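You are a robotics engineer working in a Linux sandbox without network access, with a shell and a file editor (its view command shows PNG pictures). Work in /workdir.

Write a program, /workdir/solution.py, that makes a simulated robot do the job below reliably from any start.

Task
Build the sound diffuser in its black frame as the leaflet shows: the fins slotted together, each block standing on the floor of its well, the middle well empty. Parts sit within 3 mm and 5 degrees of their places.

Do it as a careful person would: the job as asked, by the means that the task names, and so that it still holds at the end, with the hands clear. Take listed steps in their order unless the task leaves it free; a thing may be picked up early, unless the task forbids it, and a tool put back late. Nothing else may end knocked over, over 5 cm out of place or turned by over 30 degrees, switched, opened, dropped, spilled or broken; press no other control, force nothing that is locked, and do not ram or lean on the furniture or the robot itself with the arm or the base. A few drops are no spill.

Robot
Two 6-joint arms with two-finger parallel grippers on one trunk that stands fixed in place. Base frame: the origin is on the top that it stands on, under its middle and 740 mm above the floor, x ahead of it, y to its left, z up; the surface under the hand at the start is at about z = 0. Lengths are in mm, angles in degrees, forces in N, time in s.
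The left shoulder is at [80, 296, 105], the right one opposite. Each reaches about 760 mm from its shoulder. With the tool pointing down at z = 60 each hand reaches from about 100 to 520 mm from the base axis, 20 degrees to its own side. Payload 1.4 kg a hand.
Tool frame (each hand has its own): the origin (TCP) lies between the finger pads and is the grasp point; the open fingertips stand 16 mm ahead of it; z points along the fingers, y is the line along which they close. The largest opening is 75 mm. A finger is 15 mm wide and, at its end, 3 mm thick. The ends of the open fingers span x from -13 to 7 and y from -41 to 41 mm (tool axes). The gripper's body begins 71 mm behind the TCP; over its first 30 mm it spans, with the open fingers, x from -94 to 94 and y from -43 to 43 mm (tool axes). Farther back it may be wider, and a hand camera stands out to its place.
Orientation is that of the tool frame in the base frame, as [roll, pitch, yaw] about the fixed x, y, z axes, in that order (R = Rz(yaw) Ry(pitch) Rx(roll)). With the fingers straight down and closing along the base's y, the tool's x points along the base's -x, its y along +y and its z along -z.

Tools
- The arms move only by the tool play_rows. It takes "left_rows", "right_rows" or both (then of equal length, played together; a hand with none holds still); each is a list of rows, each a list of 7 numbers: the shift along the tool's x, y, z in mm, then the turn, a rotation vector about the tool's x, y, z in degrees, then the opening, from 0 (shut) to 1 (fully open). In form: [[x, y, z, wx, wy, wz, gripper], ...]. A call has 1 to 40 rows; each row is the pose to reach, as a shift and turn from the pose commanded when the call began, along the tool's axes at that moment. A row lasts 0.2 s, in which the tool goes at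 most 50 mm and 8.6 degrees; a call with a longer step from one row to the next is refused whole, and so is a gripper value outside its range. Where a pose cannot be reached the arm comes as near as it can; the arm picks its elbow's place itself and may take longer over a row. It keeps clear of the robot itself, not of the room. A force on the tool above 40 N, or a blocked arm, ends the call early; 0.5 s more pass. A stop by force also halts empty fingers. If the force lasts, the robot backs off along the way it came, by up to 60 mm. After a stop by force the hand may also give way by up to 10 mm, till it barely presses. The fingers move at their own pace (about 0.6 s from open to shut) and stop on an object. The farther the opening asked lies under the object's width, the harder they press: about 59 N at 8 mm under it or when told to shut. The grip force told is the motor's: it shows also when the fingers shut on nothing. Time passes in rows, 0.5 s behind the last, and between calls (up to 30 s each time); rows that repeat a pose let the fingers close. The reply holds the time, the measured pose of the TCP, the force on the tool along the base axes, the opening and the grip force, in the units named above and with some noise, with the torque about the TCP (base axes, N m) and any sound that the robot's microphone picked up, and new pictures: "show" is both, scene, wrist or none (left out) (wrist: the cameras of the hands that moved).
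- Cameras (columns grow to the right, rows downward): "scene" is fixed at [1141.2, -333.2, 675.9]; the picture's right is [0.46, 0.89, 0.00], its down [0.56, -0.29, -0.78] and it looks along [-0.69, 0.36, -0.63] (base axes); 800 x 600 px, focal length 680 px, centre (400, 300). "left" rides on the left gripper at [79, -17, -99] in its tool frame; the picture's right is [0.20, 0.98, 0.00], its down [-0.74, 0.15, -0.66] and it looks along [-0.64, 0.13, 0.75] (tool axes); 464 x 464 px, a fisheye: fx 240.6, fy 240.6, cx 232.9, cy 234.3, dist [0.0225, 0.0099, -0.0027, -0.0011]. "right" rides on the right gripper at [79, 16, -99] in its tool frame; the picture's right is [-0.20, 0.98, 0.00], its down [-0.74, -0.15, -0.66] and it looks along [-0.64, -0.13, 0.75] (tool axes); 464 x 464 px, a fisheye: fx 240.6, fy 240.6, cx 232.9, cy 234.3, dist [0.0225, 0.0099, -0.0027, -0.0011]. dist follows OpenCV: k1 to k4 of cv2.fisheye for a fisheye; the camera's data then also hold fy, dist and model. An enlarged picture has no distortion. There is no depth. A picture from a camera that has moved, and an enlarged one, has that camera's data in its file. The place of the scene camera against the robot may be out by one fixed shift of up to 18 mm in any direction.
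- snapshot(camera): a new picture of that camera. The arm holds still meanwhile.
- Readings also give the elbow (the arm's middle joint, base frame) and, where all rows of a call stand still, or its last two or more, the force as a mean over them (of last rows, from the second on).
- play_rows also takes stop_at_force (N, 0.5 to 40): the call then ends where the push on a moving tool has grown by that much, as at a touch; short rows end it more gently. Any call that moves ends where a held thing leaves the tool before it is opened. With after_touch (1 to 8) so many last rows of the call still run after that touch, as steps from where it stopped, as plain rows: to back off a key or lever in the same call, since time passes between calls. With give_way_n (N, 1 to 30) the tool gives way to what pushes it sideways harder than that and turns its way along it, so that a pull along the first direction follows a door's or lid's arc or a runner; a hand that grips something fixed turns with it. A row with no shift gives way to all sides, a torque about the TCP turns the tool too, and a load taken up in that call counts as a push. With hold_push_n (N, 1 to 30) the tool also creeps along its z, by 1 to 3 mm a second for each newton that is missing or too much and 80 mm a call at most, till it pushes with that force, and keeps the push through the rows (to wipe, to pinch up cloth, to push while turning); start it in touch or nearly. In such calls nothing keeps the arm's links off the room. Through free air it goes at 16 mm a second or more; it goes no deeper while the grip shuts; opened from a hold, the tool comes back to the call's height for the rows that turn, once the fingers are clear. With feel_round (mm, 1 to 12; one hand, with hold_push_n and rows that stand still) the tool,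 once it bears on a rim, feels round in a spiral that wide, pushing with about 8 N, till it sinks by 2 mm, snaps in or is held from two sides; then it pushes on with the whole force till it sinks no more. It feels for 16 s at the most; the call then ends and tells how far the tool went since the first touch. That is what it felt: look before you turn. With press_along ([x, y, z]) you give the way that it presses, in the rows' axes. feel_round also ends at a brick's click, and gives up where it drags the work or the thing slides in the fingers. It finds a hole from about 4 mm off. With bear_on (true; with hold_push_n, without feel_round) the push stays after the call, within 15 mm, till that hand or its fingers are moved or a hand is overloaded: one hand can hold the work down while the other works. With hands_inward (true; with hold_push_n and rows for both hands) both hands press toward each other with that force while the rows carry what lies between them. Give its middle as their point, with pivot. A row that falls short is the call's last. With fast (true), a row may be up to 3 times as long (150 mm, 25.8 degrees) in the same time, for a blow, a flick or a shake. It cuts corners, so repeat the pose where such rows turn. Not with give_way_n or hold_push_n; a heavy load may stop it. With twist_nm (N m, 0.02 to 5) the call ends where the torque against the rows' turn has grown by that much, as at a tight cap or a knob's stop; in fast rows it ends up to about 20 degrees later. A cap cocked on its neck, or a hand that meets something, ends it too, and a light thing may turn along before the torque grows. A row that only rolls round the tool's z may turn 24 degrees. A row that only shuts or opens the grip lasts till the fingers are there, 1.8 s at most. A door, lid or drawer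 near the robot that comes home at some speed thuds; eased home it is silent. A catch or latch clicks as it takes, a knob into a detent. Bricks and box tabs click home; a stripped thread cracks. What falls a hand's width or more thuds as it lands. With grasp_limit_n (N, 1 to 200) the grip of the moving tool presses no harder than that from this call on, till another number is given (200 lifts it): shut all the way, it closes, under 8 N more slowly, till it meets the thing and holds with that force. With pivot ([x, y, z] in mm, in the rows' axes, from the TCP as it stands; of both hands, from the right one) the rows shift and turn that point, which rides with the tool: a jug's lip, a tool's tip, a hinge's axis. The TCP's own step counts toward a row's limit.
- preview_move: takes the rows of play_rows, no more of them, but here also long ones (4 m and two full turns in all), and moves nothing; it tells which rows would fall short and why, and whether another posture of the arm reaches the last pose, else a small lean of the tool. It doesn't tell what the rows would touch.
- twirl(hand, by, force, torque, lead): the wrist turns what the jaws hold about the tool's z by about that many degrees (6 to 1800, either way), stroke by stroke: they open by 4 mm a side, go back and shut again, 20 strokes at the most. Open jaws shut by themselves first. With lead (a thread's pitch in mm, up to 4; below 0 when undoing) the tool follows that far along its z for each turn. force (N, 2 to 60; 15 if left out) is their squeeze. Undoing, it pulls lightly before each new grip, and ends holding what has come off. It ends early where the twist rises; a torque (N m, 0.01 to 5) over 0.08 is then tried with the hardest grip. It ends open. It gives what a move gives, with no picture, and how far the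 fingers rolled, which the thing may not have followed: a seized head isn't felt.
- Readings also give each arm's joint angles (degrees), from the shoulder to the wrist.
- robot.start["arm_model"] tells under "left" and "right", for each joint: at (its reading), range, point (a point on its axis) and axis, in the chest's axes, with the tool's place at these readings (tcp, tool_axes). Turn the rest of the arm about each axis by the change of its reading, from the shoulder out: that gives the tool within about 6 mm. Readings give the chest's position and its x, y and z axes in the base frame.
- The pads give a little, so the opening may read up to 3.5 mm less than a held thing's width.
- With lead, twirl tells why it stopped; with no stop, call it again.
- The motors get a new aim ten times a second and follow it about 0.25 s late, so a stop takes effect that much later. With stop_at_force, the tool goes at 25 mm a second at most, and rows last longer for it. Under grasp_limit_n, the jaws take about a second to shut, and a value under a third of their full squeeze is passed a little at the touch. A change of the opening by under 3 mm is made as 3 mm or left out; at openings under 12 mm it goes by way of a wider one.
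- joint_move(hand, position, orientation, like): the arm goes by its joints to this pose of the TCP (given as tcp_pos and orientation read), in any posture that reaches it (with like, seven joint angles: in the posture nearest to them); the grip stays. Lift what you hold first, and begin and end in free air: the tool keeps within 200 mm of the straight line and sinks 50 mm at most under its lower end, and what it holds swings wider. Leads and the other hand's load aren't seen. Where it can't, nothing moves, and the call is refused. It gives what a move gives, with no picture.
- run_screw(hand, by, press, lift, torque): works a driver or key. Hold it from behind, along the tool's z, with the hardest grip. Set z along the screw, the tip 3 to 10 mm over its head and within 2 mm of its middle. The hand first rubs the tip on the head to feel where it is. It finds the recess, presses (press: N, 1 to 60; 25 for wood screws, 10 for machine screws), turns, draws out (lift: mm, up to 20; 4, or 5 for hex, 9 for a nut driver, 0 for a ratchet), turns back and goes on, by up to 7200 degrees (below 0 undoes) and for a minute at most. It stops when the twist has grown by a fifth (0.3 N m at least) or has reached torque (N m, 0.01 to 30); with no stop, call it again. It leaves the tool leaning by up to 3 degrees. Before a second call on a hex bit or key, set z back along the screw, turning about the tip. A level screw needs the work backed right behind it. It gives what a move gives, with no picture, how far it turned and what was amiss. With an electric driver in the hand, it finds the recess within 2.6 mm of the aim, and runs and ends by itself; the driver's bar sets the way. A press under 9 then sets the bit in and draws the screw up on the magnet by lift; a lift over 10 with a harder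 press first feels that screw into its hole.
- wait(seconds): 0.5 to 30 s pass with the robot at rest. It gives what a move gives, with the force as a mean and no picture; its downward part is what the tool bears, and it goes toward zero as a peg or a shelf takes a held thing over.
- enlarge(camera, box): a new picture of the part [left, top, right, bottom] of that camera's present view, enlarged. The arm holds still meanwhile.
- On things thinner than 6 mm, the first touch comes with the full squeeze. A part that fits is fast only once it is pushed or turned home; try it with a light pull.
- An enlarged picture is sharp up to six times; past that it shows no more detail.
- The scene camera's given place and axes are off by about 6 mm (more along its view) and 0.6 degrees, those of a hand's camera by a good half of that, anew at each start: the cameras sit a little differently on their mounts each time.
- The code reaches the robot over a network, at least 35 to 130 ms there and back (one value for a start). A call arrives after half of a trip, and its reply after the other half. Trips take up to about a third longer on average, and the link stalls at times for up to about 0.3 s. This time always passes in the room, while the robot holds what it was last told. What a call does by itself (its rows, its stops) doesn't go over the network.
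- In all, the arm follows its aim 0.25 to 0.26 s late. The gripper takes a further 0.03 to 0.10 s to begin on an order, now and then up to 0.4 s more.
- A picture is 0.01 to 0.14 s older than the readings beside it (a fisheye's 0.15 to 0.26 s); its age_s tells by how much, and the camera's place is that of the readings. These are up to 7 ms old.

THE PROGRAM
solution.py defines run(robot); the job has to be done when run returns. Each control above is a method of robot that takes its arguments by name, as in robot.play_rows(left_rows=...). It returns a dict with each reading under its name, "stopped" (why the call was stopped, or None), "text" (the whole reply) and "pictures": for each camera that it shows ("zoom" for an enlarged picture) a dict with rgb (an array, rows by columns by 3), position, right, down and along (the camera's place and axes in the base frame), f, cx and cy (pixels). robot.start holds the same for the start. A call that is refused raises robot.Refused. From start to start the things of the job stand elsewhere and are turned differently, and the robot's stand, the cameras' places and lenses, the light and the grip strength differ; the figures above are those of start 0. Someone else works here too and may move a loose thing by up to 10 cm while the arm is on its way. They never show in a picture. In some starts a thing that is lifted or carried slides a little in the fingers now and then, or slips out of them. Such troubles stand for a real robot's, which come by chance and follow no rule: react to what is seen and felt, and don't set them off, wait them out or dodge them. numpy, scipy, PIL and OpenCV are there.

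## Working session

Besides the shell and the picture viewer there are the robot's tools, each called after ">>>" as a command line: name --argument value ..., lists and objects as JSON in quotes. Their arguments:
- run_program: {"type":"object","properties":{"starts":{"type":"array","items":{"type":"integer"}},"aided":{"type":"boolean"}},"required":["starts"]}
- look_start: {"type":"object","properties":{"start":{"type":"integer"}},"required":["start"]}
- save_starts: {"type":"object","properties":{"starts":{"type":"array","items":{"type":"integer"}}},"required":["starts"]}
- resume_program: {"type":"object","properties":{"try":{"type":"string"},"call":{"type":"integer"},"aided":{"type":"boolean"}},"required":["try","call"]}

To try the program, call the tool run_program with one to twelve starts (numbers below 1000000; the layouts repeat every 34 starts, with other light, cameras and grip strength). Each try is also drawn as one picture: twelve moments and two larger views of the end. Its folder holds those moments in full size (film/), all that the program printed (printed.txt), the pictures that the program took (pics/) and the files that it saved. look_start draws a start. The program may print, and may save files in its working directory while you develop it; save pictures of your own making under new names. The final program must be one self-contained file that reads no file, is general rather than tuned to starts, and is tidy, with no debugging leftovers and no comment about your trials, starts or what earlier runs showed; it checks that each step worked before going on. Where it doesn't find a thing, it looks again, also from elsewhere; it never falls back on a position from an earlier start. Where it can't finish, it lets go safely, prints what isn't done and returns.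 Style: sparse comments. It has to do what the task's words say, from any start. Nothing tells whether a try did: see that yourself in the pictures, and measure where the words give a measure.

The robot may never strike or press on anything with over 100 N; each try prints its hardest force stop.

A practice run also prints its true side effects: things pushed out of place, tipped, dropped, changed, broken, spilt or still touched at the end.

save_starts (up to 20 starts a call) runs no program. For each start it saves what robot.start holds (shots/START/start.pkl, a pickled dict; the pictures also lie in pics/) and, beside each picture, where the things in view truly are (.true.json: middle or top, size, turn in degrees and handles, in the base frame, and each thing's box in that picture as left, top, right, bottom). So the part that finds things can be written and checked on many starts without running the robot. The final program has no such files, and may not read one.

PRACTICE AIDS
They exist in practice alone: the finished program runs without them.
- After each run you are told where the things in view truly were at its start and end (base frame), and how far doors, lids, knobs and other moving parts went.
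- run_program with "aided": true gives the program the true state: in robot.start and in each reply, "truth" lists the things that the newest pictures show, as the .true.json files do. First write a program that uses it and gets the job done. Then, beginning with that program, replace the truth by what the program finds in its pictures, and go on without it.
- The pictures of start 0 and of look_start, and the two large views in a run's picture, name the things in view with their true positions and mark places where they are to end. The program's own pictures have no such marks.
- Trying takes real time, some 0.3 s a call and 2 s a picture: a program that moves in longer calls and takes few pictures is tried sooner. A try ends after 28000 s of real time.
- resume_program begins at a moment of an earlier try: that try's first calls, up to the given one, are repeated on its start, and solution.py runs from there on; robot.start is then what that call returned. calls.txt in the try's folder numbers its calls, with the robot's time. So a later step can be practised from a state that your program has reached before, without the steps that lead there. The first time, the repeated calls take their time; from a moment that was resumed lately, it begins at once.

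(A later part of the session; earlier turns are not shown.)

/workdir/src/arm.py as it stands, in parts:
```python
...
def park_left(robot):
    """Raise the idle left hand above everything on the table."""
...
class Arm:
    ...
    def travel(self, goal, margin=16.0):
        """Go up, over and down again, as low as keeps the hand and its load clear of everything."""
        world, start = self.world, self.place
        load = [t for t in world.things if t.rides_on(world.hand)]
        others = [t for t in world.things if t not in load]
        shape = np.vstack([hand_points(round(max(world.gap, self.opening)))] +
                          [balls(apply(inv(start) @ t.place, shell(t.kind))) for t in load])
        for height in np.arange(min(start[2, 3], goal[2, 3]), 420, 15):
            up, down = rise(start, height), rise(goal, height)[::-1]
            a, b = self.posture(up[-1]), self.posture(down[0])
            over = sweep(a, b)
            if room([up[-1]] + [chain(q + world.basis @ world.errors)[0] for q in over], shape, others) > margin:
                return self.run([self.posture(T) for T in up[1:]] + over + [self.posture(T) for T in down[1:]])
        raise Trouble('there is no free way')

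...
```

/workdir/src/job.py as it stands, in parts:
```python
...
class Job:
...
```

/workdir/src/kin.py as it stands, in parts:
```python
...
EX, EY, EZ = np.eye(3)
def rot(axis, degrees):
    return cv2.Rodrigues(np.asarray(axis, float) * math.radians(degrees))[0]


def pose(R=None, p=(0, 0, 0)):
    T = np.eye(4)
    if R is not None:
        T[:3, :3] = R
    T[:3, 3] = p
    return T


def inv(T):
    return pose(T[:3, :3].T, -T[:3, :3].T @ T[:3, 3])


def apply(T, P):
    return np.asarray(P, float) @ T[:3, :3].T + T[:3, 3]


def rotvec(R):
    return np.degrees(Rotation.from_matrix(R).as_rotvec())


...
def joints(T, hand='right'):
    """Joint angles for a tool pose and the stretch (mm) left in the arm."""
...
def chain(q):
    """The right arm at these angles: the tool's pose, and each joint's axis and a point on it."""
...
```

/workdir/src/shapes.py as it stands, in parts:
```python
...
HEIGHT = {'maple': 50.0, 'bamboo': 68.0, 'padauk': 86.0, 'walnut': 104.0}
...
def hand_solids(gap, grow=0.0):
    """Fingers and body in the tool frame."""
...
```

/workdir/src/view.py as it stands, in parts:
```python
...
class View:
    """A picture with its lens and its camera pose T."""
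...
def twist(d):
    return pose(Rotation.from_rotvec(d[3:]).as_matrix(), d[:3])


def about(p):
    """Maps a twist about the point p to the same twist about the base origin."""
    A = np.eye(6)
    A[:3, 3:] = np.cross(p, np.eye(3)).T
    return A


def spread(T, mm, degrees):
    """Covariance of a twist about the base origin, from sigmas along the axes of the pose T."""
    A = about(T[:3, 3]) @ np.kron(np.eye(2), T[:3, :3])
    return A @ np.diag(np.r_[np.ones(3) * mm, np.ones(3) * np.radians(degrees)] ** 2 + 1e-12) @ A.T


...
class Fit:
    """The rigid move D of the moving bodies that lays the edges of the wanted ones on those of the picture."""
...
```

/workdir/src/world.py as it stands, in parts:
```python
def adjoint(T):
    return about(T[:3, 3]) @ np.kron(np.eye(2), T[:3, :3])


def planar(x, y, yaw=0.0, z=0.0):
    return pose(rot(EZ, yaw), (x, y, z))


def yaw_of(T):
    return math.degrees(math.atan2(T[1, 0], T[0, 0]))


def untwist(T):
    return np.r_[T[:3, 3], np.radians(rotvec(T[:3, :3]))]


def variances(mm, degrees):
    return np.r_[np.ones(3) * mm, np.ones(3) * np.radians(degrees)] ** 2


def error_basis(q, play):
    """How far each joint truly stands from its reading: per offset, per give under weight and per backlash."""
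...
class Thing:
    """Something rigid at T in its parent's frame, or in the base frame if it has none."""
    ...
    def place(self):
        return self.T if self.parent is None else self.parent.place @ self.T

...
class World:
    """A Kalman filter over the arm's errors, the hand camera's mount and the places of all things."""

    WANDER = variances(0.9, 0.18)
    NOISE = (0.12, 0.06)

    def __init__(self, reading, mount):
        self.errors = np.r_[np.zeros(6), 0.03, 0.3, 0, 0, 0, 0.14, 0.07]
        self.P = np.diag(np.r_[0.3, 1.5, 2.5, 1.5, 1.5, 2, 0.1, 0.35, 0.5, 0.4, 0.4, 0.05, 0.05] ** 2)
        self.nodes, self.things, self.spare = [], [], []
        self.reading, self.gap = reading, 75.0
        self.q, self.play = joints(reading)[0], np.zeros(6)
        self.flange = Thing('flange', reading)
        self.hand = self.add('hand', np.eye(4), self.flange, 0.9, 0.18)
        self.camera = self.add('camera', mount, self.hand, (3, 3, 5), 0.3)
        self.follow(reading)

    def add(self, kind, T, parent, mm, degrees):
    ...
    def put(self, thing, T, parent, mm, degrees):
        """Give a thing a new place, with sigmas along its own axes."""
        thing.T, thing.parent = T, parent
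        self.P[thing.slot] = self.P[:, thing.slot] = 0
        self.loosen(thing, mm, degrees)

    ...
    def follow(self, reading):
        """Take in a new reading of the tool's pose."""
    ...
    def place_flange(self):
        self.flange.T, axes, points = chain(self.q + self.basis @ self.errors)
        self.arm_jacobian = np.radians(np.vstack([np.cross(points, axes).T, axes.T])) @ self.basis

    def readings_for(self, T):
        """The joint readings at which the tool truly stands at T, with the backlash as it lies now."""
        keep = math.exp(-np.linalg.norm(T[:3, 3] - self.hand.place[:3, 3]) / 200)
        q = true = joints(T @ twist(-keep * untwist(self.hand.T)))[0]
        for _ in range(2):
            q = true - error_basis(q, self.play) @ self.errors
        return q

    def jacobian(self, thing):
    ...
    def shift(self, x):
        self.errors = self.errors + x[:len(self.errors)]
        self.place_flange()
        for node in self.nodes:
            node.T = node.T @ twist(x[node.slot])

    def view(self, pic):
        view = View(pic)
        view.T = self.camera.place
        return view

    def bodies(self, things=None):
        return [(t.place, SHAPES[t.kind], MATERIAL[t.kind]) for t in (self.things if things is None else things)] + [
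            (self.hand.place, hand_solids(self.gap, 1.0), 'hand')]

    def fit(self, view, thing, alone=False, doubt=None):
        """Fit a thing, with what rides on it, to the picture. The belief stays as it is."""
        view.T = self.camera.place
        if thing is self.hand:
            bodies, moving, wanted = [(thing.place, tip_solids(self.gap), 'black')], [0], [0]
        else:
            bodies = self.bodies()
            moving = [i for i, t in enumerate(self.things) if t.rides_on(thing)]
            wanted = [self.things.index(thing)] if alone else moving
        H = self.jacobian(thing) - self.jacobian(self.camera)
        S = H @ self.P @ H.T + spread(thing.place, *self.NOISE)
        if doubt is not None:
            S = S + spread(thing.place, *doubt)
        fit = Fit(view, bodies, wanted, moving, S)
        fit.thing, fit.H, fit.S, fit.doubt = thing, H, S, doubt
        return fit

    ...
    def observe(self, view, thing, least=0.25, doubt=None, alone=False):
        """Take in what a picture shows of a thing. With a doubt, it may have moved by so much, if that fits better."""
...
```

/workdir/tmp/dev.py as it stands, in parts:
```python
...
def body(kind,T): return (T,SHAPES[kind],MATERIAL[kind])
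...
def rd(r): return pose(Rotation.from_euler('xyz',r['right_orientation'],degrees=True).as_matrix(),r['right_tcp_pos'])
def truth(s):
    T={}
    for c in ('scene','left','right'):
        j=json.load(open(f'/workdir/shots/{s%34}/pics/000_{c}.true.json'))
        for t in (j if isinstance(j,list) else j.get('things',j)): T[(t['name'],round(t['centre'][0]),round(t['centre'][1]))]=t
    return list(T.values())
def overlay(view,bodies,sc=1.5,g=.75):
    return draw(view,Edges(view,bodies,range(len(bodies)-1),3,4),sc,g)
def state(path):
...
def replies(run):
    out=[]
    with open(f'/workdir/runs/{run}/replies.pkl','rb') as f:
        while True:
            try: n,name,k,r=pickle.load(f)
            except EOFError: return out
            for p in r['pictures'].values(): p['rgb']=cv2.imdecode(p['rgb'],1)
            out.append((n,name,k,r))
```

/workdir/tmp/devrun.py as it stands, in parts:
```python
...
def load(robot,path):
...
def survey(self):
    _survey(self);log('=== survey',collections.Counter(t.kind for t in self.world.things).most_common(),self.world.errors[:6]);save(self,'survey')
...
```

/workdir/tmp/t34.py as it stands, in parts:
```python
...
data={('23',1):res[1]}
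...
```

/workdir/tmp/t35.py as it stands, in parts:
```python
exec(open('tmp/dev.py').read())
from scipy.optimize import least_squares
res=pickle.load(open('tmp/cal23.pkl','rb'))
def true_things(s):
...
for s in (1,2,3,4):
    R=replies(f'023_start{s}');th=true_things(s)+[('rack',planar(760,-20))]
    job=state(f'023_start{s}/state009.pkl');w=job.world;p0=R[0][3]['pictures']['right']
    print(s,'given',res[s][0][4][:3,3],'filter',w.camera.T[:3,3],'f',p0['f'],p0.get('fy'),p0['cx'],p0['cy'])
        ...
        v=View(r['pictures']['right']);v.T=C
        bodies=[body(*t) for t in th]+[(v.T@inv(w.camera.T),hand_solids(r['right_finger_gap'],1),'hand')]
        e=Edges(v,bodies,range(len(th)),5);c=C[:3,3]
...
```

```bash
cd /workdir && cat > tmp/t36.py <<'E'
exec(open('tmp/dev.py').read())
if len(sys.argv)>1: exec(open(sys.argv[1]).read())
class Replay:
    def __init__(s,R): s.R,s.start,s.k=R,R[0][3],0
    def __getattr__(s,name):
        def call(**k): s.k+=1;return s.R[s.k][3]
        return call
_fit=World.fit
def fit(self,view,thing,*a,**k):
    f=_fit(self,view,thing,*a,**k)
    if V: print(f'     fit {thing.kind} q{f.quality:.2f} n{f.count} sig {getattr(f,"sigmas",0):.1f}',apply(f.D,thing.place[:3,3])-thing.place[:3,3],rotvec(f.D[:3,:3]),self.errors[:6])
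    return f
World.fit=fit
for s in (1,):
    V=True
    R=replies(f'023_start{s}');rb=Replay(R);job=Job(rb);park_left(rb);job.survey();w=job.world
    print(w.errors,np.sqrt(np.diag(w.P))[:13])
E
python tmp/t36.py 2>&1 | cut -c1-260
```

```text
     fit hand q0.43 n99 sig 1.8 [ 4.28  3.61 -2.97] [ 0.15 -0.04 -0.08] [0. 0. 0. 0. 0. 0.]
     fit hand q0.46 n98 sig 0.5 [-0.03 -0.    0.13] [ 0.02 -0.03 -0.09] [0. 0. 0. 0. 0. 0.]
     fit frame q0.58 n212 sig 2.2 [ -0.27  14.68 -35.68] [0.72 5.24 4.  ] [0. 0. 0. 0. 0. 0.]
     fit rack q0.31 n172 sig 2.3 [-2.97  1.67  1.08] [ 0.09 -0.25 10.61] [-0.01 -1.38 -1.98 -0.44  0.15 -0.73]
     fit maple q0.87 n24 sig 0.8 [-0.29 -2.16  1.54] [-0.14  0.14  0.01] [-0.04 -1.26 -2.29  0.    0.34 -0.51]
     fit maple q0.75 n30 sig 0.5 [-0.28  0.64  0.64] [-0.02  0.08 -1.49] [-0.05 -1.46 -1.9  -0.42  0.16 -0.59]
     fit maple q0.74 n29 sig 0.6 [-1.1  -1.11  0.46] [-0.05  0.03  3.95] [-0.08 -1.52 -1.74 -0.57  0.09 -0.75]
     fit maple q0.80 n31 sig 1.0 [ 1.3  -0.34  0.69] [-0.04  0.07 -6.7 ] [-0.09 -1.53 -1.65 -0.71  0.02 -0.79]
     fit bamboo q0.62 n35 sig 0.9 [-0.85 -2.75  0.01] [0.02 0.02 5.22] [-0.1  -1.66 -1.48 -0.84 -0.04 -0.87]
     fit bamboo q0.69 n32 sig 0.4 [0.3  0.78 0.04] [0.07 0.04 0.29] [-0.07 -1.7  -1.46 -0.88 -0.   -0.78]
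     fit bamboo q0.49 n34 sig 1.7 [ 2.61 -3.1  -0.2 ] [ -0.02  -0.03 -12.45] [-0.05 -1.72 -1.48 -0.85  0.05 -0.8 ]
     fit padauk q0.74 n39 sig 1.0 [-1.38 -4.89  0.14] [ 0.02  0.03 -0.66] [-0.02 -1.63 -1.54 -0.78 -0.04 -0.93]
     fit padauk q0.65 n47 sig 0.5 [ 0.66  1.14 -0.2 ] [ 0.05 -0.02 -1.42] [ 0.02 -1.67 -1.5  -0.85 -0.03 -0.88]
     fit padauk q0.60 n37 sig 0.6 [2.49 1.   0.09] [ 0.03  0.02 -1.23] [ 0.03 -1.63 -1.59 -0.75  0.01 -0.86]
     fit walnut q0.59 n18 sig 0.9 [ 3.41 -3.35 -0.06] [-0.02 -0.01  0.65] [ 0.04 -1.64 -1.6  -0.72  0.01 -0.92]
     fit hand q0.32 n98 sig 0.3 [-0.03 -0.   -0.01] [ 0.01 -0.   -0.03] [ 0.06 -1.57 -1.62 -0.7  -0.06 -1.03]
     fit frame q0.59 n130 sig 3.2 [ 2.55 -6.52  2.19] [-0.41 -0.3  -0.04] [ 0.06 -1.58 -1.61 -0.72 -0.06 -1.01]
     fit frame q0.61 n124 sig 1.1 [ 2.65 -6.44  1.84] [ 0.01 -0.17  0.19] [ 0.06 -1.58 -1.61 -0.72 -0.06 -1.01]
     fit rack q0.45 n78 sig 1.7 [ 0.63 -0.92  1.18] [-0.01 -0.16 -0.22] [ 0.28 -1.33 -1.49 -1.24 -0.39 -1.07]
     fit maple q0.50 n10 sig 0.8 [ 0.68 -0.19 -0.28] [-0.03 -0.02 -0.15] [ 0.16 -1.49 -1.49 -1.19 -0.46 -1.1 ]
     fit maple q0.78 n11 sig 1.2 [ 0.19 -0.87  0.34] [-0.08 -0.   -0.52] [ 0.16 -1.49 -1.49 -1.19 -0.46 -1.1 ]
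     fit maple q0.00 n0 sig 0.0 [0. 0. 0.] [0. 0. 0.] [ 0.16 -1.49 -1.49 -1.19 -0.46 -1.1 ]
     fit maple q0.60 n32 sig 3.2 [ 1.43 -3.08  1.47] [-0.32  0.01  0.33] [ 0.16 -1.49 -1.49 -1.19 -0.46 -1.1 ]
     fit bamboo q0.81 n20 sig 1.5 [ 0.   -0.99  0.01] [ 0.07 -0.01  0.11] [ 0.13 -1.34 -1.4  -1.51 -0.47 -0.86]
     fit bamboo q0.62 n35 sig 1.6 [ 0.09 -1.02  0.11] [-0.01  0.01  0.64] [ 0.15 -1.31 -1.44 -1.48 -0.47 -0.92]
     fit bamboo q0.63 n32 sig 0.6 [-0.07  0.24  0.27] [ 0.05  0.01 -0.67] [ 0.15 -1.3  -1.46 -1.48 -0.44 -0.86]
     fit padauk q0.62 n29 sig 0.5 [-0.12 -0.03  0.21] [0.1  0.01 0.11] [ 0.17 -1.27 -1.46 -1.44 -0.43 -0.91]
     fit padauk q0.60 n33 sig 0.7 [ 0.11 -0.05  0.14] [0.09 0.03 0.22] [ 0.2  -1.18 -1.53 -1.39 -0.43 -0.97]
     fit padauk q0.56 n38 sig 0.8 [-0.01 -0.31 -0.08] [ 0.06  0.   -0.34] [ 0.24 -1.06 -1.62 -1.32 -0.41 -1.  ]
     fit walnut q0.68 n36 sig 1.0 [ 0.17 -0.22  0.12] [ 0.07  0.02 -1.67] [ 0.26 -1.   -1.7  -1.27 -0.4  -1.01]
     fit walnut q0.58 n46 sig 0.7 [ 1.8  -1.66 -0.22] [ 0.    0.   -2.44] [ 0.28 -0.95 -1.75 -1.22 -0.38 -1.04]
     fit walnut q0.62 n48 sig 0.8 [ 3.85 -1.43 -0.27] [-0.01 -0.01 -0.35] [ 0.29 -0.94 -1.79 -1.2  -0.38 -1.03]
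     fit walnut q0.64 n46 sig 0.6 [-2.22 -1.46 -0.08] [ 0.01  0.02 -0.59] [ 0.29 -0.95 -1.82 -1.18 -0.39 -1.04]
     fit hand q0.46 n99 sig 0.3 [0.   0.   0.05] [ 0.    0.   -0.04] [ 0.3  -0.95 -1.84 -1.17 -0.37 -1.  ]
     fit frame q0.56 n259 sig 2.4 [ 3.9  -2.88  1.84] [-0.03 -0.41 -0.1 ] [ 0.3  -0.96 -1.83 -1.17 -0.35 -0.97]
     fit frame q0.57 n259 sig 0.9 [ 3.92 -2.88  1.97] [ 0.09 -0.12 -0.06] [ 0.3  -0.96 -1.83 -1.17 -0.35 -0.97]
     fit rack q0.35 n277 sig 3.2 [ 1.41 -1.33  1.09] [ 0.02 -0.14 -0.62] [ 0.46 -1.33 -2.72 -1.43 -0.22 -0.63]
     fit maple q0.00 n0 sig 0.0 [0. 0. 0.] [0. 0. 0.] [ 0.4  -1.66 -2.72 -1.37 -0.15 -0.56]
     fit maple q0.61 n16 sig 1.1 [-0.16 -0.54  0.4 ] [-0.03  0.06 -0.61] [ 0.4  -1.66 -2.72 -1.37 -0.15 -0.56]
     fit maple q0.62 n16 sig 1.6 [ 0.38 -0.85  0.42] [-0.04  0.06 -0.5 ] [ 0.38 -1.65 -2.74 -1.39 -0.17 -0.55]
     fit maple q0.00 n0 sig 0.0 [0. 0. 0.] [0. 0. 0.] [ 0.36 -1.62 -2.87 -1.4  -0.2  -0.52]
     fit bamboo q0.00 n0 sig 0.0 [0. 0. 0.] [0. 0. 0.] [ 0.36 -1.62 -2.87 -1.4  -0.2  -0.52]
     fit bamboo q0.00 n0 sig 0.0 [0. 0. 0.] [0. 0. 0.] [ 0.36 -1.62 -2.87 -1.4  -0.2  -0.52]
     fit bamboo q0.00 n0 sig 0.0 [0. 0. 0.] [0. 0. 0.] [ 0.36 -1.62 -2.87 -1.4  -0.2  -0.52]
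     fit padauk q0.00 n0 sig 0.0 [0. 0. 0.] [0. 0. 0.] [ 0.36 -1.62 -2.87 -1.4  -0.2  -0.52]
     fit padauk q0.64 n28 sig 0.6 [-0.05 -0.03  0.07] [0.   0.03 0.45] [ 0.36 -1.62 -2.87 -1.4  -0.2  -0.52]
     fit padauk q0.00 n0 sig 0.0 [0. 0. 0.] [0. 0. 0.] [ 0.36 -1.63 -2.85 -1.41 -0.2  -0.53]
     fit walnut q0.00 n0 sig 0.0 [0. 0. 0.] [0. 0. 0.] [ 0.36 -1.63 -2.85 -1.41 -0.2  -0.53]
     fit walnut q0.00 n0 sig 0.0 [0. 0. 0.] [0. 0. 0.] [ 0.36 -1.63 -2.85 -1.41 -0.2  -0.53]
     fit walnut q0.00 n0 sig 0.0 [0. 0. 0.] [0. 0. 0.] [ 0.36 -1.63 -2.85 -1.41 -0.2  -0.53]
     fit walnut q0.00 n0 sig 0.0 [0. 0. 0.] [0. 0. 0.] [ 0.36 -1.63 -2.85 -1.41 -0.2  -0.53]
     fit rack q0.35 n312 sig 2.1 [ 0.14 -0.51  0.1 ] [-0.06  0.03 -0.19] [ 0.36 -1.63 -2.85 -1.41 -0.2  -0.53]
[ 0.33 -1.64 -2.86 -1.44 -0.24 -0.54  0.13  0.38  0.06  0.16  0.    0.12  0.1 ] [0.18 0.49 1.15 0.44 0.28 0.3  0.04 0.21 0.44 0.4  0.4  0.04 0.05]
```

```bash
cd /workdir && python - <<'E'
s=open('src/world.py').read()
s=s.replace("""    NOISE = (0.12, 0.06)
""","""    BIAS = 0.3
""")
s=s.replace("""        S = H @ self.P @ H.T + spread(thing.place, *self.NOISE)
""","""        S = H @ self.P @ H.T + self.noise(view, *bodies[wanted[0]][:2])
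""")
s=s.replace("""    def fit(self, view, thing,""","""    def noise(self, view, T, solids):
        \"\"\"What it does to a fit that a body's edges all lie a part of a pixel off.\"\"\"
        corners = apply(T, np.concatenate([s.corners for s in solids]))
        ray = corners.mean(0) - view.T[:3, 3]
        far, size = np.linalg.norm(ray), np.linalg.norm(corners.std(0))
        mm = self.BIAS * far / view.f
        axes = np.linalg.svd(ray[None])[2].T
        return spread(pose(axes, corners.mean(0)), (mm * far / size, mm, mm), math.degrees(mm / size))

    def fit(self, view, thing,""")
s=s.replace("np.r_[0.3, 1.5, 2.5, 1.5, 1.5, 2,","np.r_[0.01, 1.5, 2.5, 2, 1.5, 2,")
open('src/world.py','w').write(s)
E
cat > tmp/t36.py <<'E'
exec(open('tmp/dev.py').read())
if len(sys.argv)>1: exec(sys.argv[1])
class Replay:
    def __init__(s,R): s.R,s.start,s.k=R,R[0][3],0
    def __getattr__(s,name):
        def call(**k): s.k+=1;return s.R[s.k][3]
        return call
def probe(w,v,thing,n):
    H=w.jacobian(thing)-w.jacobian(w.camera);B=np.linalg.inv(about(thing.place[:3,3]));sg=np.sqrt(np.diag(B@H@w.P@H.T@B.T))[:3]
    f=w.fit(v,thing,False,(6,1.5));d=apply(f.D,thing.place[:3,3])-thing.place[:3,3]
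    print(f'   {n} {thing.kind} q{f.quality:.2f}',d,'+-',sg,rotvec(f.D[:3,:3]))
    if not w.observe(v,thing,.25,(5,1.2) if np.linalg.norm(d/sg)>5 else None): print('   FAIL')
for s in (1,2,3,4):
    R=replies(f'023_start{s}');rb=Replay(R);job=Job(rb);park_left(rb);job.survey();w=job.world
    print(s,len(w.things),w.errors,np.sqrt(np.diag(w.P))[:6])
    for n,name,k,r in R[10:]:
        w.follow(rd(r));w.gap=r['right_finger_gap']
        if 'right' not in r['pictures']: continue
        v=w.view(r['pictures']['right'])
        if s==1:
            if n==17: w.put(job.frame,planar(*apply(job.rack.place,(476-760,-197,0))[:2],yaw_of(job.rack.place)-11),None,(5,5,0),(0,0,3))
            probe(w,v,job.rack if n in(19,21,23) else job.frame,n)
        elif n in (11,21):
            t=min((t for t in w.things if t.parent is None),key=lambda t:math.dist(t.place[:2,3],w.hand.place[:2,3]));probe(w,v,t,n)
    print('  end',w.errors)
E
python tmp/t36.py 2>&1 | cut -c1-260
```

```text
1 22 [ 0.   -2.11 -2.23 -2.08 -0.32 -0.27  0.13  0.45 -0.03  0.15  0.    0.14  0.11] [0.01 0.55 1.22 0.5  0.28 0.32]
   11 frame q0.51 [ 4.45 -4.08 -0.16] +- [1.61 1.52 2.16] [-0.41  1.15 -0.2 ]
   17 frame q0.61 [ 6.43 -3.73  0.25] +- [5.32 5.19 1.22] [0.27 0.53 0.28]
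   19 rack q0.42 [ 8.61 -4.35 -5.43] +- [1.72 1.79 2.12] [-0.01  0.4   0.06]
   21 rack q0.46 [ 0.58 -1.28 -0.36] +- [1.45 1.26 1.07] [ 0.01  0.11 -0.06]
   23 rack q0.45 [-0.11 -0.35  1.92] +- [1.18 1.07 1.06] [-0.01 -0.15  0.08]
   25 frame q0.56 [ 1.02  1.25 -0.57] +- [1.45 1.35 1.18] [ 0.52 -0.13 -0.04]
   27 frame q0.51 [-0.68 -1.29  0.45] +- [1.27 1.14 0.97] [-0.12  0.52 -0.03]
   29 frame q0.52 [ 0.5  -0.21 -0.15] +- [0.93 0.93 0.89] [ 0.05  0.46 -0.05]
   31 frame q0.64 [-2.03  1.31 -0.72] +- [1.56 1.73 1.47] [ 0.01 -0.31  0.05]
   33 frame q0.54 [-7.56  3.14  4.8 ] +- [1.73 1.7  1.42] [-2.37  0.72 -0.4 ]
  end [ 0.   -2.07 -1.8  -2.72 -0.52 -0.22  0.12  0.42  0.19  0.33  0.    0.12  0.13]
2 22 [ 0.   -1.17 -2.1  -0.57 -1.54  0.57  0.05  0.56 -0.21 -0.01 -0.    0.15  0.08] [0.01 0.56 1.19 0.49 0.27 0.32]
   11 maple q0.73 [ 2.36 -3.18 -2.2 ] +- [1.79 1.55 1.44] [ 0.9  -0.65 -0.27]
   21 walnut q0.75 [-3.66 -3.13  1.29] +- [1.76 1.73 2.2 ] [0.49 1.12 0.02]
  end [ 0.   -1.   -2.29 -0.29 -1.49  0.28  0.06  0.52 -0.4   0.12  0.    0.12  0.09]
3 22 [-0.    1.64 -0.66  2.36  0.36  1.08 -0.01 -0.32  1.07 -0.04  0.    0.13  0.04] [0.01 0.54 1.22 0.49 0.27 0.32]
   11 maple q0.75 [1.57 5.45 2.78] +- [1.66 1.54 1.69] [-0.77 -0.87  0.41]
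   21 walnut q0.74 [-1.48  3.23 -0.62] +- [1.79 1.83 2.26] [-0.32 -0.13  0.88]
  end [-0.    1.23 -0.84  2.15  0.57  1.14 -0.04 -0.12  0.94 -0.37  0.    0.17  0.04]
4 22 [-0.    0.53 -2.    1.1   0.01 -1.56  0.06  0.11 -0.07 -0.16  0.    0.16  0.03] [0.01 0.55 1.19 0.48 0.28 0.32]
   11 padauk q0.80 [-3.53  0.08 -2.17] +- [1.64 1.62 2.02] [ 0.33 -0.65  0.15]
   21 frame q0.58 [-0.64 -1.59 -1.9 ] +- [1.65 1.47 1.47] [-0.44  0.03 -0.17]
  end [-0.    0.64 -2.56  1.08  0.05 -1.71  0.02  0.22  0.35 -0.17  0.    0.17  0.04]
```

```bash
cd /workdir && cat > tmp/t37.py <<'E'
exec(open('tmp/t34.py').read().split("extra=")[0])
def gen(T,play,mount):
    q=joints(T)[0];F,ax,pt=chain(q);C=F@mount
    Jq=np.radians(np.vstack([np.cross(pt,ax).T,ax.T]));cols={}
    cols['err']=(Jq@error_basis(q,play),s0)
    D=np.diag([1,1,1]+[np.pi/180]*3)
    cols['mount']=(adjoint(C)@D,[3,3,5,.3,.3,.3]);cols['gauge']=(about([60,-300,0])[:,[0,1]],[20,20])
    cols['basez']=(np.eye(6)[:,[2]],[6]);cols['basetilt']=((about([60,-300,0])@D)[:,3:5],[.7,.7])
    fr=[pose(rot(EZ,q[0])@rot(EY,a),p) for a,p in zip((0,q[1],q[1]+q[2]-90,q[1]+q[2]+q[3]-180),pt)]
    cols['len']=(np.hstack([adjoint(f)[:,:3] for f in fr]),[1.5]*12)
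    cols['twist']=(np.hstack([(adjoint(f)@D)[:,[3,5]] for f in fr]),[.4]*8)
    cols['scale']=(Jq*(q-[20,20,80,60,90,0]),[.01]*6)
    cols['sin2']=(np.hstack([Jq*np.sin(np.radians(2*q)),Jq*np.cos(np.radians(2*q))]),[.3]*12)
    cols['back']=((Jq*play)[:,[1,2,3,5]],[.1]*4)
    return C,Jq@error_basis(q,play)@m0,cols
for key,L in data.items():
  G=[gen(T,play,mount) for T,play,C,info,mount in L]
  for model in ('','basez','basez basetilt','len','twist','scale','sin2','back','basez basetilt scale','basez basetilt twist len','basez basetilt twist len scale back'):
    names=['err','mount','gauge']+model.split();A=[];Y=[]
    for (T,play,Ct,info,mount),(C,d0,cols) in zip(L,G):
        M=np.diag([1,1,1]+[57.3]*3)@np.linalg.inv(about(Ct[:3,3]))
        A.append(M@np.hstack([cols[n][0] for n in names]));Y.append(np.r_[Ct[:3,3]-C[:3,3],rotvec(Ct[:3,:3]@C[:3,:3].T)]-M@d0)
    pr=np.concatenate([G[0][2][n][1] for n in names]);A=np.array(A);Y=np.array(Y);w=np.array([1/.5]*3+[1/.12]*3)
    AA=(A*w[:,None]).reshape(-1,A.shape[2])*pr;y=(Y*w).ravel();I=AA.T@AA+np.eye(len(pr));z=np.linalg.solve(I,AA.T@y);x=z*pr
    ev=.5*(((y-AA@z)**2).sum()+z@z+np.linalg.slogdet(I)[1])
    print(key,f'{model:38}','ev %.0f'%ev,'res',(Y-A@x).std(0),x[21:] if model in('basez basetilt','scale','twist') else '')
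    if key[0]=='23' and model=='': print(Y-A@x)
E
python tmp/t37.py 2>&1 | cut -c1-200
```

```text
('23', 1)                                        ev 113 res [0.31 0.87 0.55 0.15 0.11 0.15] 
[[-0.39  0.42  0.66 -0.15 -0.19  0.21]
 [-0.17  0.82 -0.73 -0.13 -0.08 -0.01]
 [ 0.25 -1.94 -0.46  0.26  0.1   0.16]
 [ 0.01 -0.94 -0.66  0.07  0.09 -0.01]
 [-0.41  0.89  0.07 -0.1  -0.11 -0.23]
 [-0.29 -1.51  0.41  0.09  0.13  0.22]
 [ 0.08 -0.17  0.49  0.16  0.02  0.24]
 [ 0.43  0.32 -0.42  0.21  0.1   0.1 ]
 [ 0.25  0.16  1.13 -0.13  0.05 -0.16]
 [ 0.03  0.6   0.13 -0.13 -0.03 -0.15]
 [-0.23  0.07 -0.64 -0.13 -0.13 -0.06]
 [ 0.64  0.63  0.21 -0.16  0.08  0.07]
 [-0.2   0.65 -0.04 -0.15 -0.13  0.15]]
('23', 1) basez                                  ev 114 res [0.32 0.89 0.54 0.15 0.1  0.15] 
('23', 1) basez basetilt                         ev 98 res [0.3  0.73 0.35 0.15 0.11 0.1 ] [ 2.15 -0.56  0.06]
('23', 1) len                                    ev 110 res [0.35 0.83 0.37 0.14 0.1  0.15] 
('23', 1) twist                                  ev 94 res [0.41 0.5  0.47 0.1  0.1  0.1 ] [-0.3  -0.46 -0.16  0.2  -0.08  0.46 -0.22  0.02]
('23', 1) scale                                  ev 107 res [0.36 0.78 0.43 0.15 0.09 0.12] [-0.   -0.   -0.01 -0.01 -0.01 -0.  ]
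('23', 1) sin2                                   ev 109 res [0.37 0.78 0.43 0.14 0.08 0.1 ] 
('23', 1) back                                   ev 114 res [0.26 0.85 0.55 0.13 0.11 0.15] 
('23', 1) basez basetilt scale                   ev 97 res [0.31 0.69 0.31 0.13 0.09 0.08] 
('23', 1) basez basetilt twist len               ev 90 res [0.32 0.47 0.29 0.09 0.08 0.07] 
('23', 1) basez basetilt twist len scale back    ev 97 res [0.31 0.45 0.29 0.07 0.07 0.07] 
('9', 0)                                        ev 259 res [0.62 1.08 0.77 0.19 0.16 0.19] 
('9', 0) basez                                  ev 255 res [0.62 1.06 0.77 0.19 0.16 0.19] 
('9', 0) basez basetilt                         ev 241 res [0.56 1.05 0.74 0.16 0.16 0.18] [ 4.15  0.02 -0.85]
('9', 0) len                                    ev 243 res [0.48 1.02 0.75 0.18 0.14 0.18] 
('9', 0) twist                                  ev 258 res [0.61 1.09 0.76 0.18 0.16 0.17] [-0.17  0.21  0.15  0.15 -0.17 -0.24  0.14 -0.09]
('9', 0) scale                                  ev 253 res [0.58 1.08 0.72 0.19 0.15 0.18] [ 0.    0.01  0.01  0.01 -0.01 -0.  ]
('9', 0) sin2                                   ev 248 res [0.56 1.02 0.72 0.18 0.15 0.17] 
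('9', 0) back                                   ev 257 res [0.61 1.09 0.66 0.19 0.17 0.19] 
('9', 0) basez basetilt scale                   ev 233 res [0.51 1.09 0.69 0.15 0.14 0.16] 
('9', 0) basez basetilt twist len               ev 238 res [0.47 1.02 0.71 0.15 0.15 0.17] 
('9', 0) basez basetilt twist len scale back    ev 230 res [0.42 1.05 0.58 0.15 0.14 0.15] 
('9', 2)                                        ev 180 res [0.76 0.87 0.43 0.13 0.1  0.15] 
('9', 2) basez                                  ev 173 res [0.83 0.71 0.43 0.13 0.1  0.14] 
('9', 2) basez basetilt                         ev 152 res [0.79 0.65 0.3  0.08 0.09 0.13] [ 4.86  0.12 -1.07]
('9', 2) len                                    ev 167 res [0.75 0.68 0.42 0.13 0.09 0.14] 
('9', 2) twist                                  ev 179 res [0.75 0.85 0.43 0.13 0.1  0.13] [-0.2   0.09  0.22  0.05 -0.17 -0.26  0.08 -0.08]
('9', 2) scale                                  ev 178 res [0.77 0.78 0.43 0.13 0.1  0.14] [ 0.01  0.    0.   -0.   -0.01 -0.  ]
('9', 2) sin2                                   ev 176 res [0.73 0.8  0.41 0.13 0.1  0.13] 
('9', 2) back                                   ev 184 res [0.77 0.87 0.42 0.13 0.1  0.14] 
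('9', 2) basez basetilt scale                   ev 154 res [0.78 0.64 0.31 0.08 0.09 0.12] 
('9', 2) basez basetilt twist len               ev 156 res [0.76 0.64 0.31 0.08 0.09 0.12] 
('9', 2) basez basetilt twist len scale back    ev 161 res [0.72 0.62 0.29 0.08 0.09 0.11] 
('9', 11)                                        ev 383 res [0.82 1.65 1.05 0.22 0.13 0.17] 
('9', 11) basez                                  ev 359 res [0.88 1.46 1.06 0.22 0.13 0.17] 
('9', 11) basez basetilt                         ev 320 res [0.8  1.4  0.93 0.18 0.13 0.17] [ 8.85  0.19 -1.38]
('9', 11) len                                    ev 346 res [0.75 1.42 1.08 0.22 0.12 0.17] 
('9', 11) twist                                  ev 377 res [0.8  1.61 1.05 0.22 0.12 0.15] [ 0.06  0.12  0.23  0.24 -0.28 -0.22 -0.35  0.14]
('9', 11) scale                                  ev 370 res [0.75 1.51 1.08 0.22 0.12 0.19] [ 0.01 -0.01  0.01  0.01  0.    0.  ]
('9', 11) sin2                                   ev 365 res [0.72 1.47 1.05 0.21 0.13 0.19] 
('9', 11) back                                   ev 387 res [0.85 1.62 1.05 0.22 0.13 0.17] 
('9', 11) basez basetilt scale                   ev 320 res [0.76 1.37 0.96 0.18 0.12 0.16] 
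('9', 11) basez basetilt twist len               ev 309 res [0.7  1.33 0.96 0.18 0.12 0.15] 
('9', 11) basez basetilt twist len scale back    ev 314 res [0.7  1.31 0.91 0.18 0.12 0.14] 
```

```bash
cd /workdir && python - <<'E'
s=open('src/world.py').read()
s=s.replace("""        self.flange = Thing('flange', reading)
""","""        self.stand = self.add('stand', planar(*SHOULDER[:2]), None, (0, 0, 6), (0.7, 0.9, 0))
        self.flange = Thing('flange', reading, self.stand)
""")
s=s.replace("""        self.flange.T, axes, points = chain(self.q + self.basis @ self.errors)
        self.arm_jacobian = np.radians(np.vstack([np.cross(points, axes).T, axes.T])) @ self.basis
""","""        T, axes, points = chain(self.q + self.basis @ self.errors)
        self.base = self.stand.T @ planar(*-SHOULDER[:2])
        self.flange.T = planar(*-SHOULDER[:2]) @ T
        self.arm_jacobian = adjoint(self.base) @ np.radians(np.vstack([np.cross(points, axes).T, axes.T])) @ self.basis
""")
s=s.replace("joints(T @ twist(-keep * untwist(self.hand.T)))[0]","joints(inv(self.base) @ T @ twist(-keep * untwist(self.hand.T)))[0]")
s=s.replace("""        self.errors = self.errors + x[:len(self.errors)]
        self.place_flange()
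        for node in self.nodes:
            node.T = node.T @ twist(x[node.slot])
""","""        self.errors = self.errors + x[:len(self.errors)]
        for node in self.nodes:
            node.T = node.T @ twist(x[node.slot])
        self.place_flange()
""")
s=s.replace("WANDER = variances(0.9, 0.18)","WANDER = variances(1.1, 0.22)")
open('src/world.py','w').write(s)
s=open('src/kin.py').read()
s=s.replace("LOW = ","SHOULDER = np.array([60.0, -300, 105])\nLOW = ")
open('src/kin.py','w').write(s)
s=open('src/arm.py').read()
s=s.replace("[chain(q + world.basis @ world.errors)[0] for q in over]","[world.base @ chain(q + world.basis @ world.errors)[0] for q in over]")
open('src/arm.py','w').write(s)
E
python tmp/t36.py 2>&1 | cut -c1-260
```

```text
1 22 [ 0.   -1.6  -2.06 -2.   -0.38 -0.4   0.15  0.55 -0.07  0.17  0.    0.12  0.14] [0.01 0.73 1.62 0.84 0.3  0.37]
   11 frame q0.51 [ 6.45 -6.37  0.29] +- [2.02 1.83 2.43] [-1.34  1.11 -0.44]
   17 frame q0.61 [ 4.8  -0.62  1.3 ] +- [5.55 5.27 1.52] [0.45 0.58 0.08]
   19 rack q0.42 [11.38 -5.99 -5.22] +- [2.13 2.14 2.5 ] [-0.94  0.23 -0.13]
   21 rack q0.46 [ 0.44 -1.44 -1.  ] +- [1.57 1.44 1.28] [ 0.15  0.2  -0.12]
   23 rack q0.45 [-0.52 -0.22  1.57] +- [1.36 1.26 1.28] [ 0.12 -0.07  0.07]
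   25 frame q0.56 [0.88 2.07 0.56] +- [1.77 1.64 1.48] [ 0.8  -0.13 -0.04]
   27 frame q0.51 [ 0.02 -1.99  1.38] +- [1.65 1.39 1.16] [-0.31  0.58  0.04]
   29 frame q0.52 [ 0.96 -0.8   0.17] +- [1.12 1.12 1.06] [-0.13  0.49  0.02]
   31 frame q0.64 [-1.94  1.61 -1.17] +- [1.96 2.1  1.74] [ 0.01 -0.51 -0.09]
   33 frame q0.55 [ 4.02  2.94 11.9 ] +- [2.1  2.03 1.72] [-1.33  0.37 -0.48]
  end [ 0.   -1.95 -1.38 -2.63 -0.72 -0.23  0.14  0.49  0.12  0.47  0.    0.09  0.17]
2 22 [-0.   -0.62 -1.19 -1.22 -1.24  0.85  0.06  0.54 -0.18 -0.01  0.    0.14  0.08] [0.01 0.72 1.59 0.83 0.3  0.37]
   11 maple q0.73 [ 1.58 -3.71 -1.15] +- [2.69 1.88 1.69] [ 0.21 -0.77 -0.29]
   21 walnut q0.73 [-3.56 -2.51 -0.56] +- [1.99 1.96 2.76] [0.88 0.39 0.17]
  end [ 0.   -0.3  -1.36 -1.19 -1.4   0.51  0.04  0.54 -0.26  0.09  0.    0.12  0.09]
3 22 [-0.    1.05 -0.54  2.62  0.3   0.76  0.   -0.25  0.92  0.03  0.    0.13  0.05] [0.01 0.71 1.6  0.87 0.3  0.36]
   11 maple q0.75 [1.66 6.35 1.87] +- [2.61 1.89 1.89] [-0.32 -0.82  0.37]
   21 walnut q0.79 [1.8  3.59 1.63] +- [1.95 1.98 2.71] [-0.31 -0.35  0.39]
  end [-0.    0.54 -0.2   2.75  0.49  0.88  0.01 -0.23  0.69 -0.18  0.    0.16  0.05]
4 22 [-0.   -0.1  -0.78  0.16  0.08 -1.19  0.09  0.17 -0.17 -0.13  0.    0.15  0.05] [0.01 0.72 1.59 0.84 0.3  0.37]
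   11 padauk q0.79 [-3.81 -0.51 -2.64] +- [1.88 1.93 2.43] [ 0.08 -0.76  0.06]
   21 frame q0.58 [ 0.03 -1.25 -1.25] +- [1.91 1.71 1.87] [-0.62  0.08 -0.22]
  end [-0.   -0.2  -1.2   0.21  0.01 -1.47  0.04  0.22  0.23 -0.15  0.    0.16  0.05]
```

```bash
cd /workdir && cat > tmp/t38.py <<'E'
exec(open('tmp/dev.py').read())
res=pickle.load(open('tmp/cal23.pkl','rb'))
def true_things(s):
    return [('frame' if t['name'].startswith('diff') else t['name'].split()[0],planar(*t['centre'][:2],t['yaw'],5 if 'fin' in t['name'] else 0)) for t in truth(s)]
ims=[]
for s in (1,2,3):
    R=replies(f'023_start{s}');th=true_things(s)+[('rack',planar(760,-20))]
    job=state(f'023_start{s}/state009.pkl');w=job.world
    pics=[r for n,name,k,r in R if 'right' in r['pictures'] and n]
    for i,(r,(T,play,C,info,m)) in enumerate(list(zip(pics,res[s]))[:4]):
        v=View(r['pictures']['right']);v.T=C
        bodies=[body(*t) for t in th]+[(v.T@inv(w.camera.T),hand_solids(r['right_finger_gap'],1),'hand')]
        if s==1: ims.append(overlay(v,bodies,1.6))
        for name,idx in (('frame',[0]),('rack',[k for k,t in enumerate(th) if t[0] in('rack','long','short')]),('blocks',[k for k,t in enumerate(th) if t[0] in HEIGHT])):
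            P=th[idx[-1]][1] if name!='blocks' else planar(250,-60)
            f=Fit(v,bodies,idx,idx,spread(P,4,1));print(s,i,name,'q%.2f n%d'%(f.quality,f.count),apply(f.D,P[:3,3])-P[:3,3],rotvec(f.D[:3,:3]))
cv2.imwrite('tmp/o.jpg',np.vstack([np.hstack(ims[:2]),np.hstack(ims[2:])]))
E
python tmp/t38.py 2>&1 | cut -c1-260
```

```text
1 0 frame q0.58 n212 [ 1.74  1.   -2.29] [ 0.01 -0.31 -0.07]
1 0 rack q0.35 n180 [-2.78  0.63  2.04] [ 0.34 -1.11  0.59]
1 0 blocks q0.70 n299 [ 0.04 -0.09  0.08] [ 0.07 -0.19 -0.1 ]
1 1 frame q0.60 n127 [ 1.26 -0.36 -1.58] [-0.31 -0.14 -0.22]
1 1 rack q0.44 n86 [-1.08  1.32  0.52] [-0.3  -0.84 -0.03]
1 1 blocks q0.65 n200 [-0.19  0.06 -0.02] [ 0.15  0.01 -0.06]
1 2 frame q0.56 n261 [ 0.31  0.3  -0.86] [ 0.28 -0.13 -0.05]
1 2 rack q0.41 n311 [0.31 0.06 0.04] [ 0.09 -0.16 -0.05]
1 2 blocks q0.64 n61 [-0.33 -0.28  1.51] [-0.12  0.35  0.09]
1 3 frame q0.52 n417 [-0.05 -0.04  0.07] [-0.07  0.13 -0.03]
1 3 rack q0.42 n179 [-0.36  0.07  0.71] [ 0.1  -0.46  0.02]
1 3 blocks q0.00 n0 [0. 0. 0.] [0. 0. 0.]
2 0 frame q0.57 n202 [ 0.98  0.15 -1.26] [ 0.33 -0.   -0.15]
2 0 rack q0.46 n199 [-5.36 -0.28  4.13] [-0.35 -0.69 -0.29]
2 0 blocks q0.70 n321 [-0.03 -0.17  0.12] [-0.21  0.03 -0.07]
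2 1 frame q0.62 n137 [ 0.87  0.09 -0.87] [ 0.19 -0.25 -0.25]
2 1 rack q0.47 n79 [-0.16  1.07 -0.1 ] [-0.32 -0.36  0.19]
2 1 blocks q0.73 n228 [-0.07 -0.09 -0.18] [ 0.03 -0.05 -0.09]
2 2 frame q0.53 n271 [ 0.07  0.19 -0.84] [ 0.11 -0.03 -0.19]
2 2 rack q0.46 n316 [ 0.83  0.19 -0.4 ] [ 0.37 -0.06  0.1 ]
2 2 blocks q0.67 n65 [-0.38 -0.42  1.54] [-0.05  0.36  0.09]
2 3 frame q0.55 n209 [ 0.61  1.25 -1.15] [-0.32 -0.72 -0.93]
2 3 rack q0.44 n54 [ 0.71 -1.14  0.24] [-0.02  0.13 -0.07]
2 3 blocks q0.67 n186 [-0.08  0.08  0.37] [ 0.29 -0.17  0.07]
3 0 frame q0.58 n201 [-1.79 -2.07  3.58] [1.57 0.87 0.26]
3 0 rack q0.37 n216 [-2.59  0.54  1.87] [ 0.37 -0.76  0.35]
3 0 blocks q0.71 n335 [-0.24  0.03 -0.22] [-0.03  0.2  -0.01]
3 1 frame q0.66 n103 [0.71 0.36 0.47] [ 0.42 -0.43 -0.31]
3 1 rack q0.46 n95 [-0.99 -0.37  0.58] [-0.05 -0.8   0.38]
3 1 blocks q0.69 n209 [-0.3  -0.1  -0.24] [-0.04  0.2  -0.03]
3 2 frame q0.54 n273 [ 0.16  0.05 -0.51] [ 0.31  0.08 -0.24]
3 2 rack q0.49 n315 [ 0.85  0.32 -0.68] [-0.05 -0.01  0.01]
3 2 blocks q0.70 n72 [-0.62 -0.47  0.04] [-0.42  0.58 -0.12]
3 3 frame q0.61 n177 [ 1.2   0.4  -0.92] [-0.19  0.08 -0.26]
3 3 rack q0.42 n78 [-2.02 -0.76  0.47] [-0.24 -0.37  0.03]
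3 3 blocks q0.72 n342 [ 0.19  0.01 -0.47] [ 0.02 -0.38  0.07]
```

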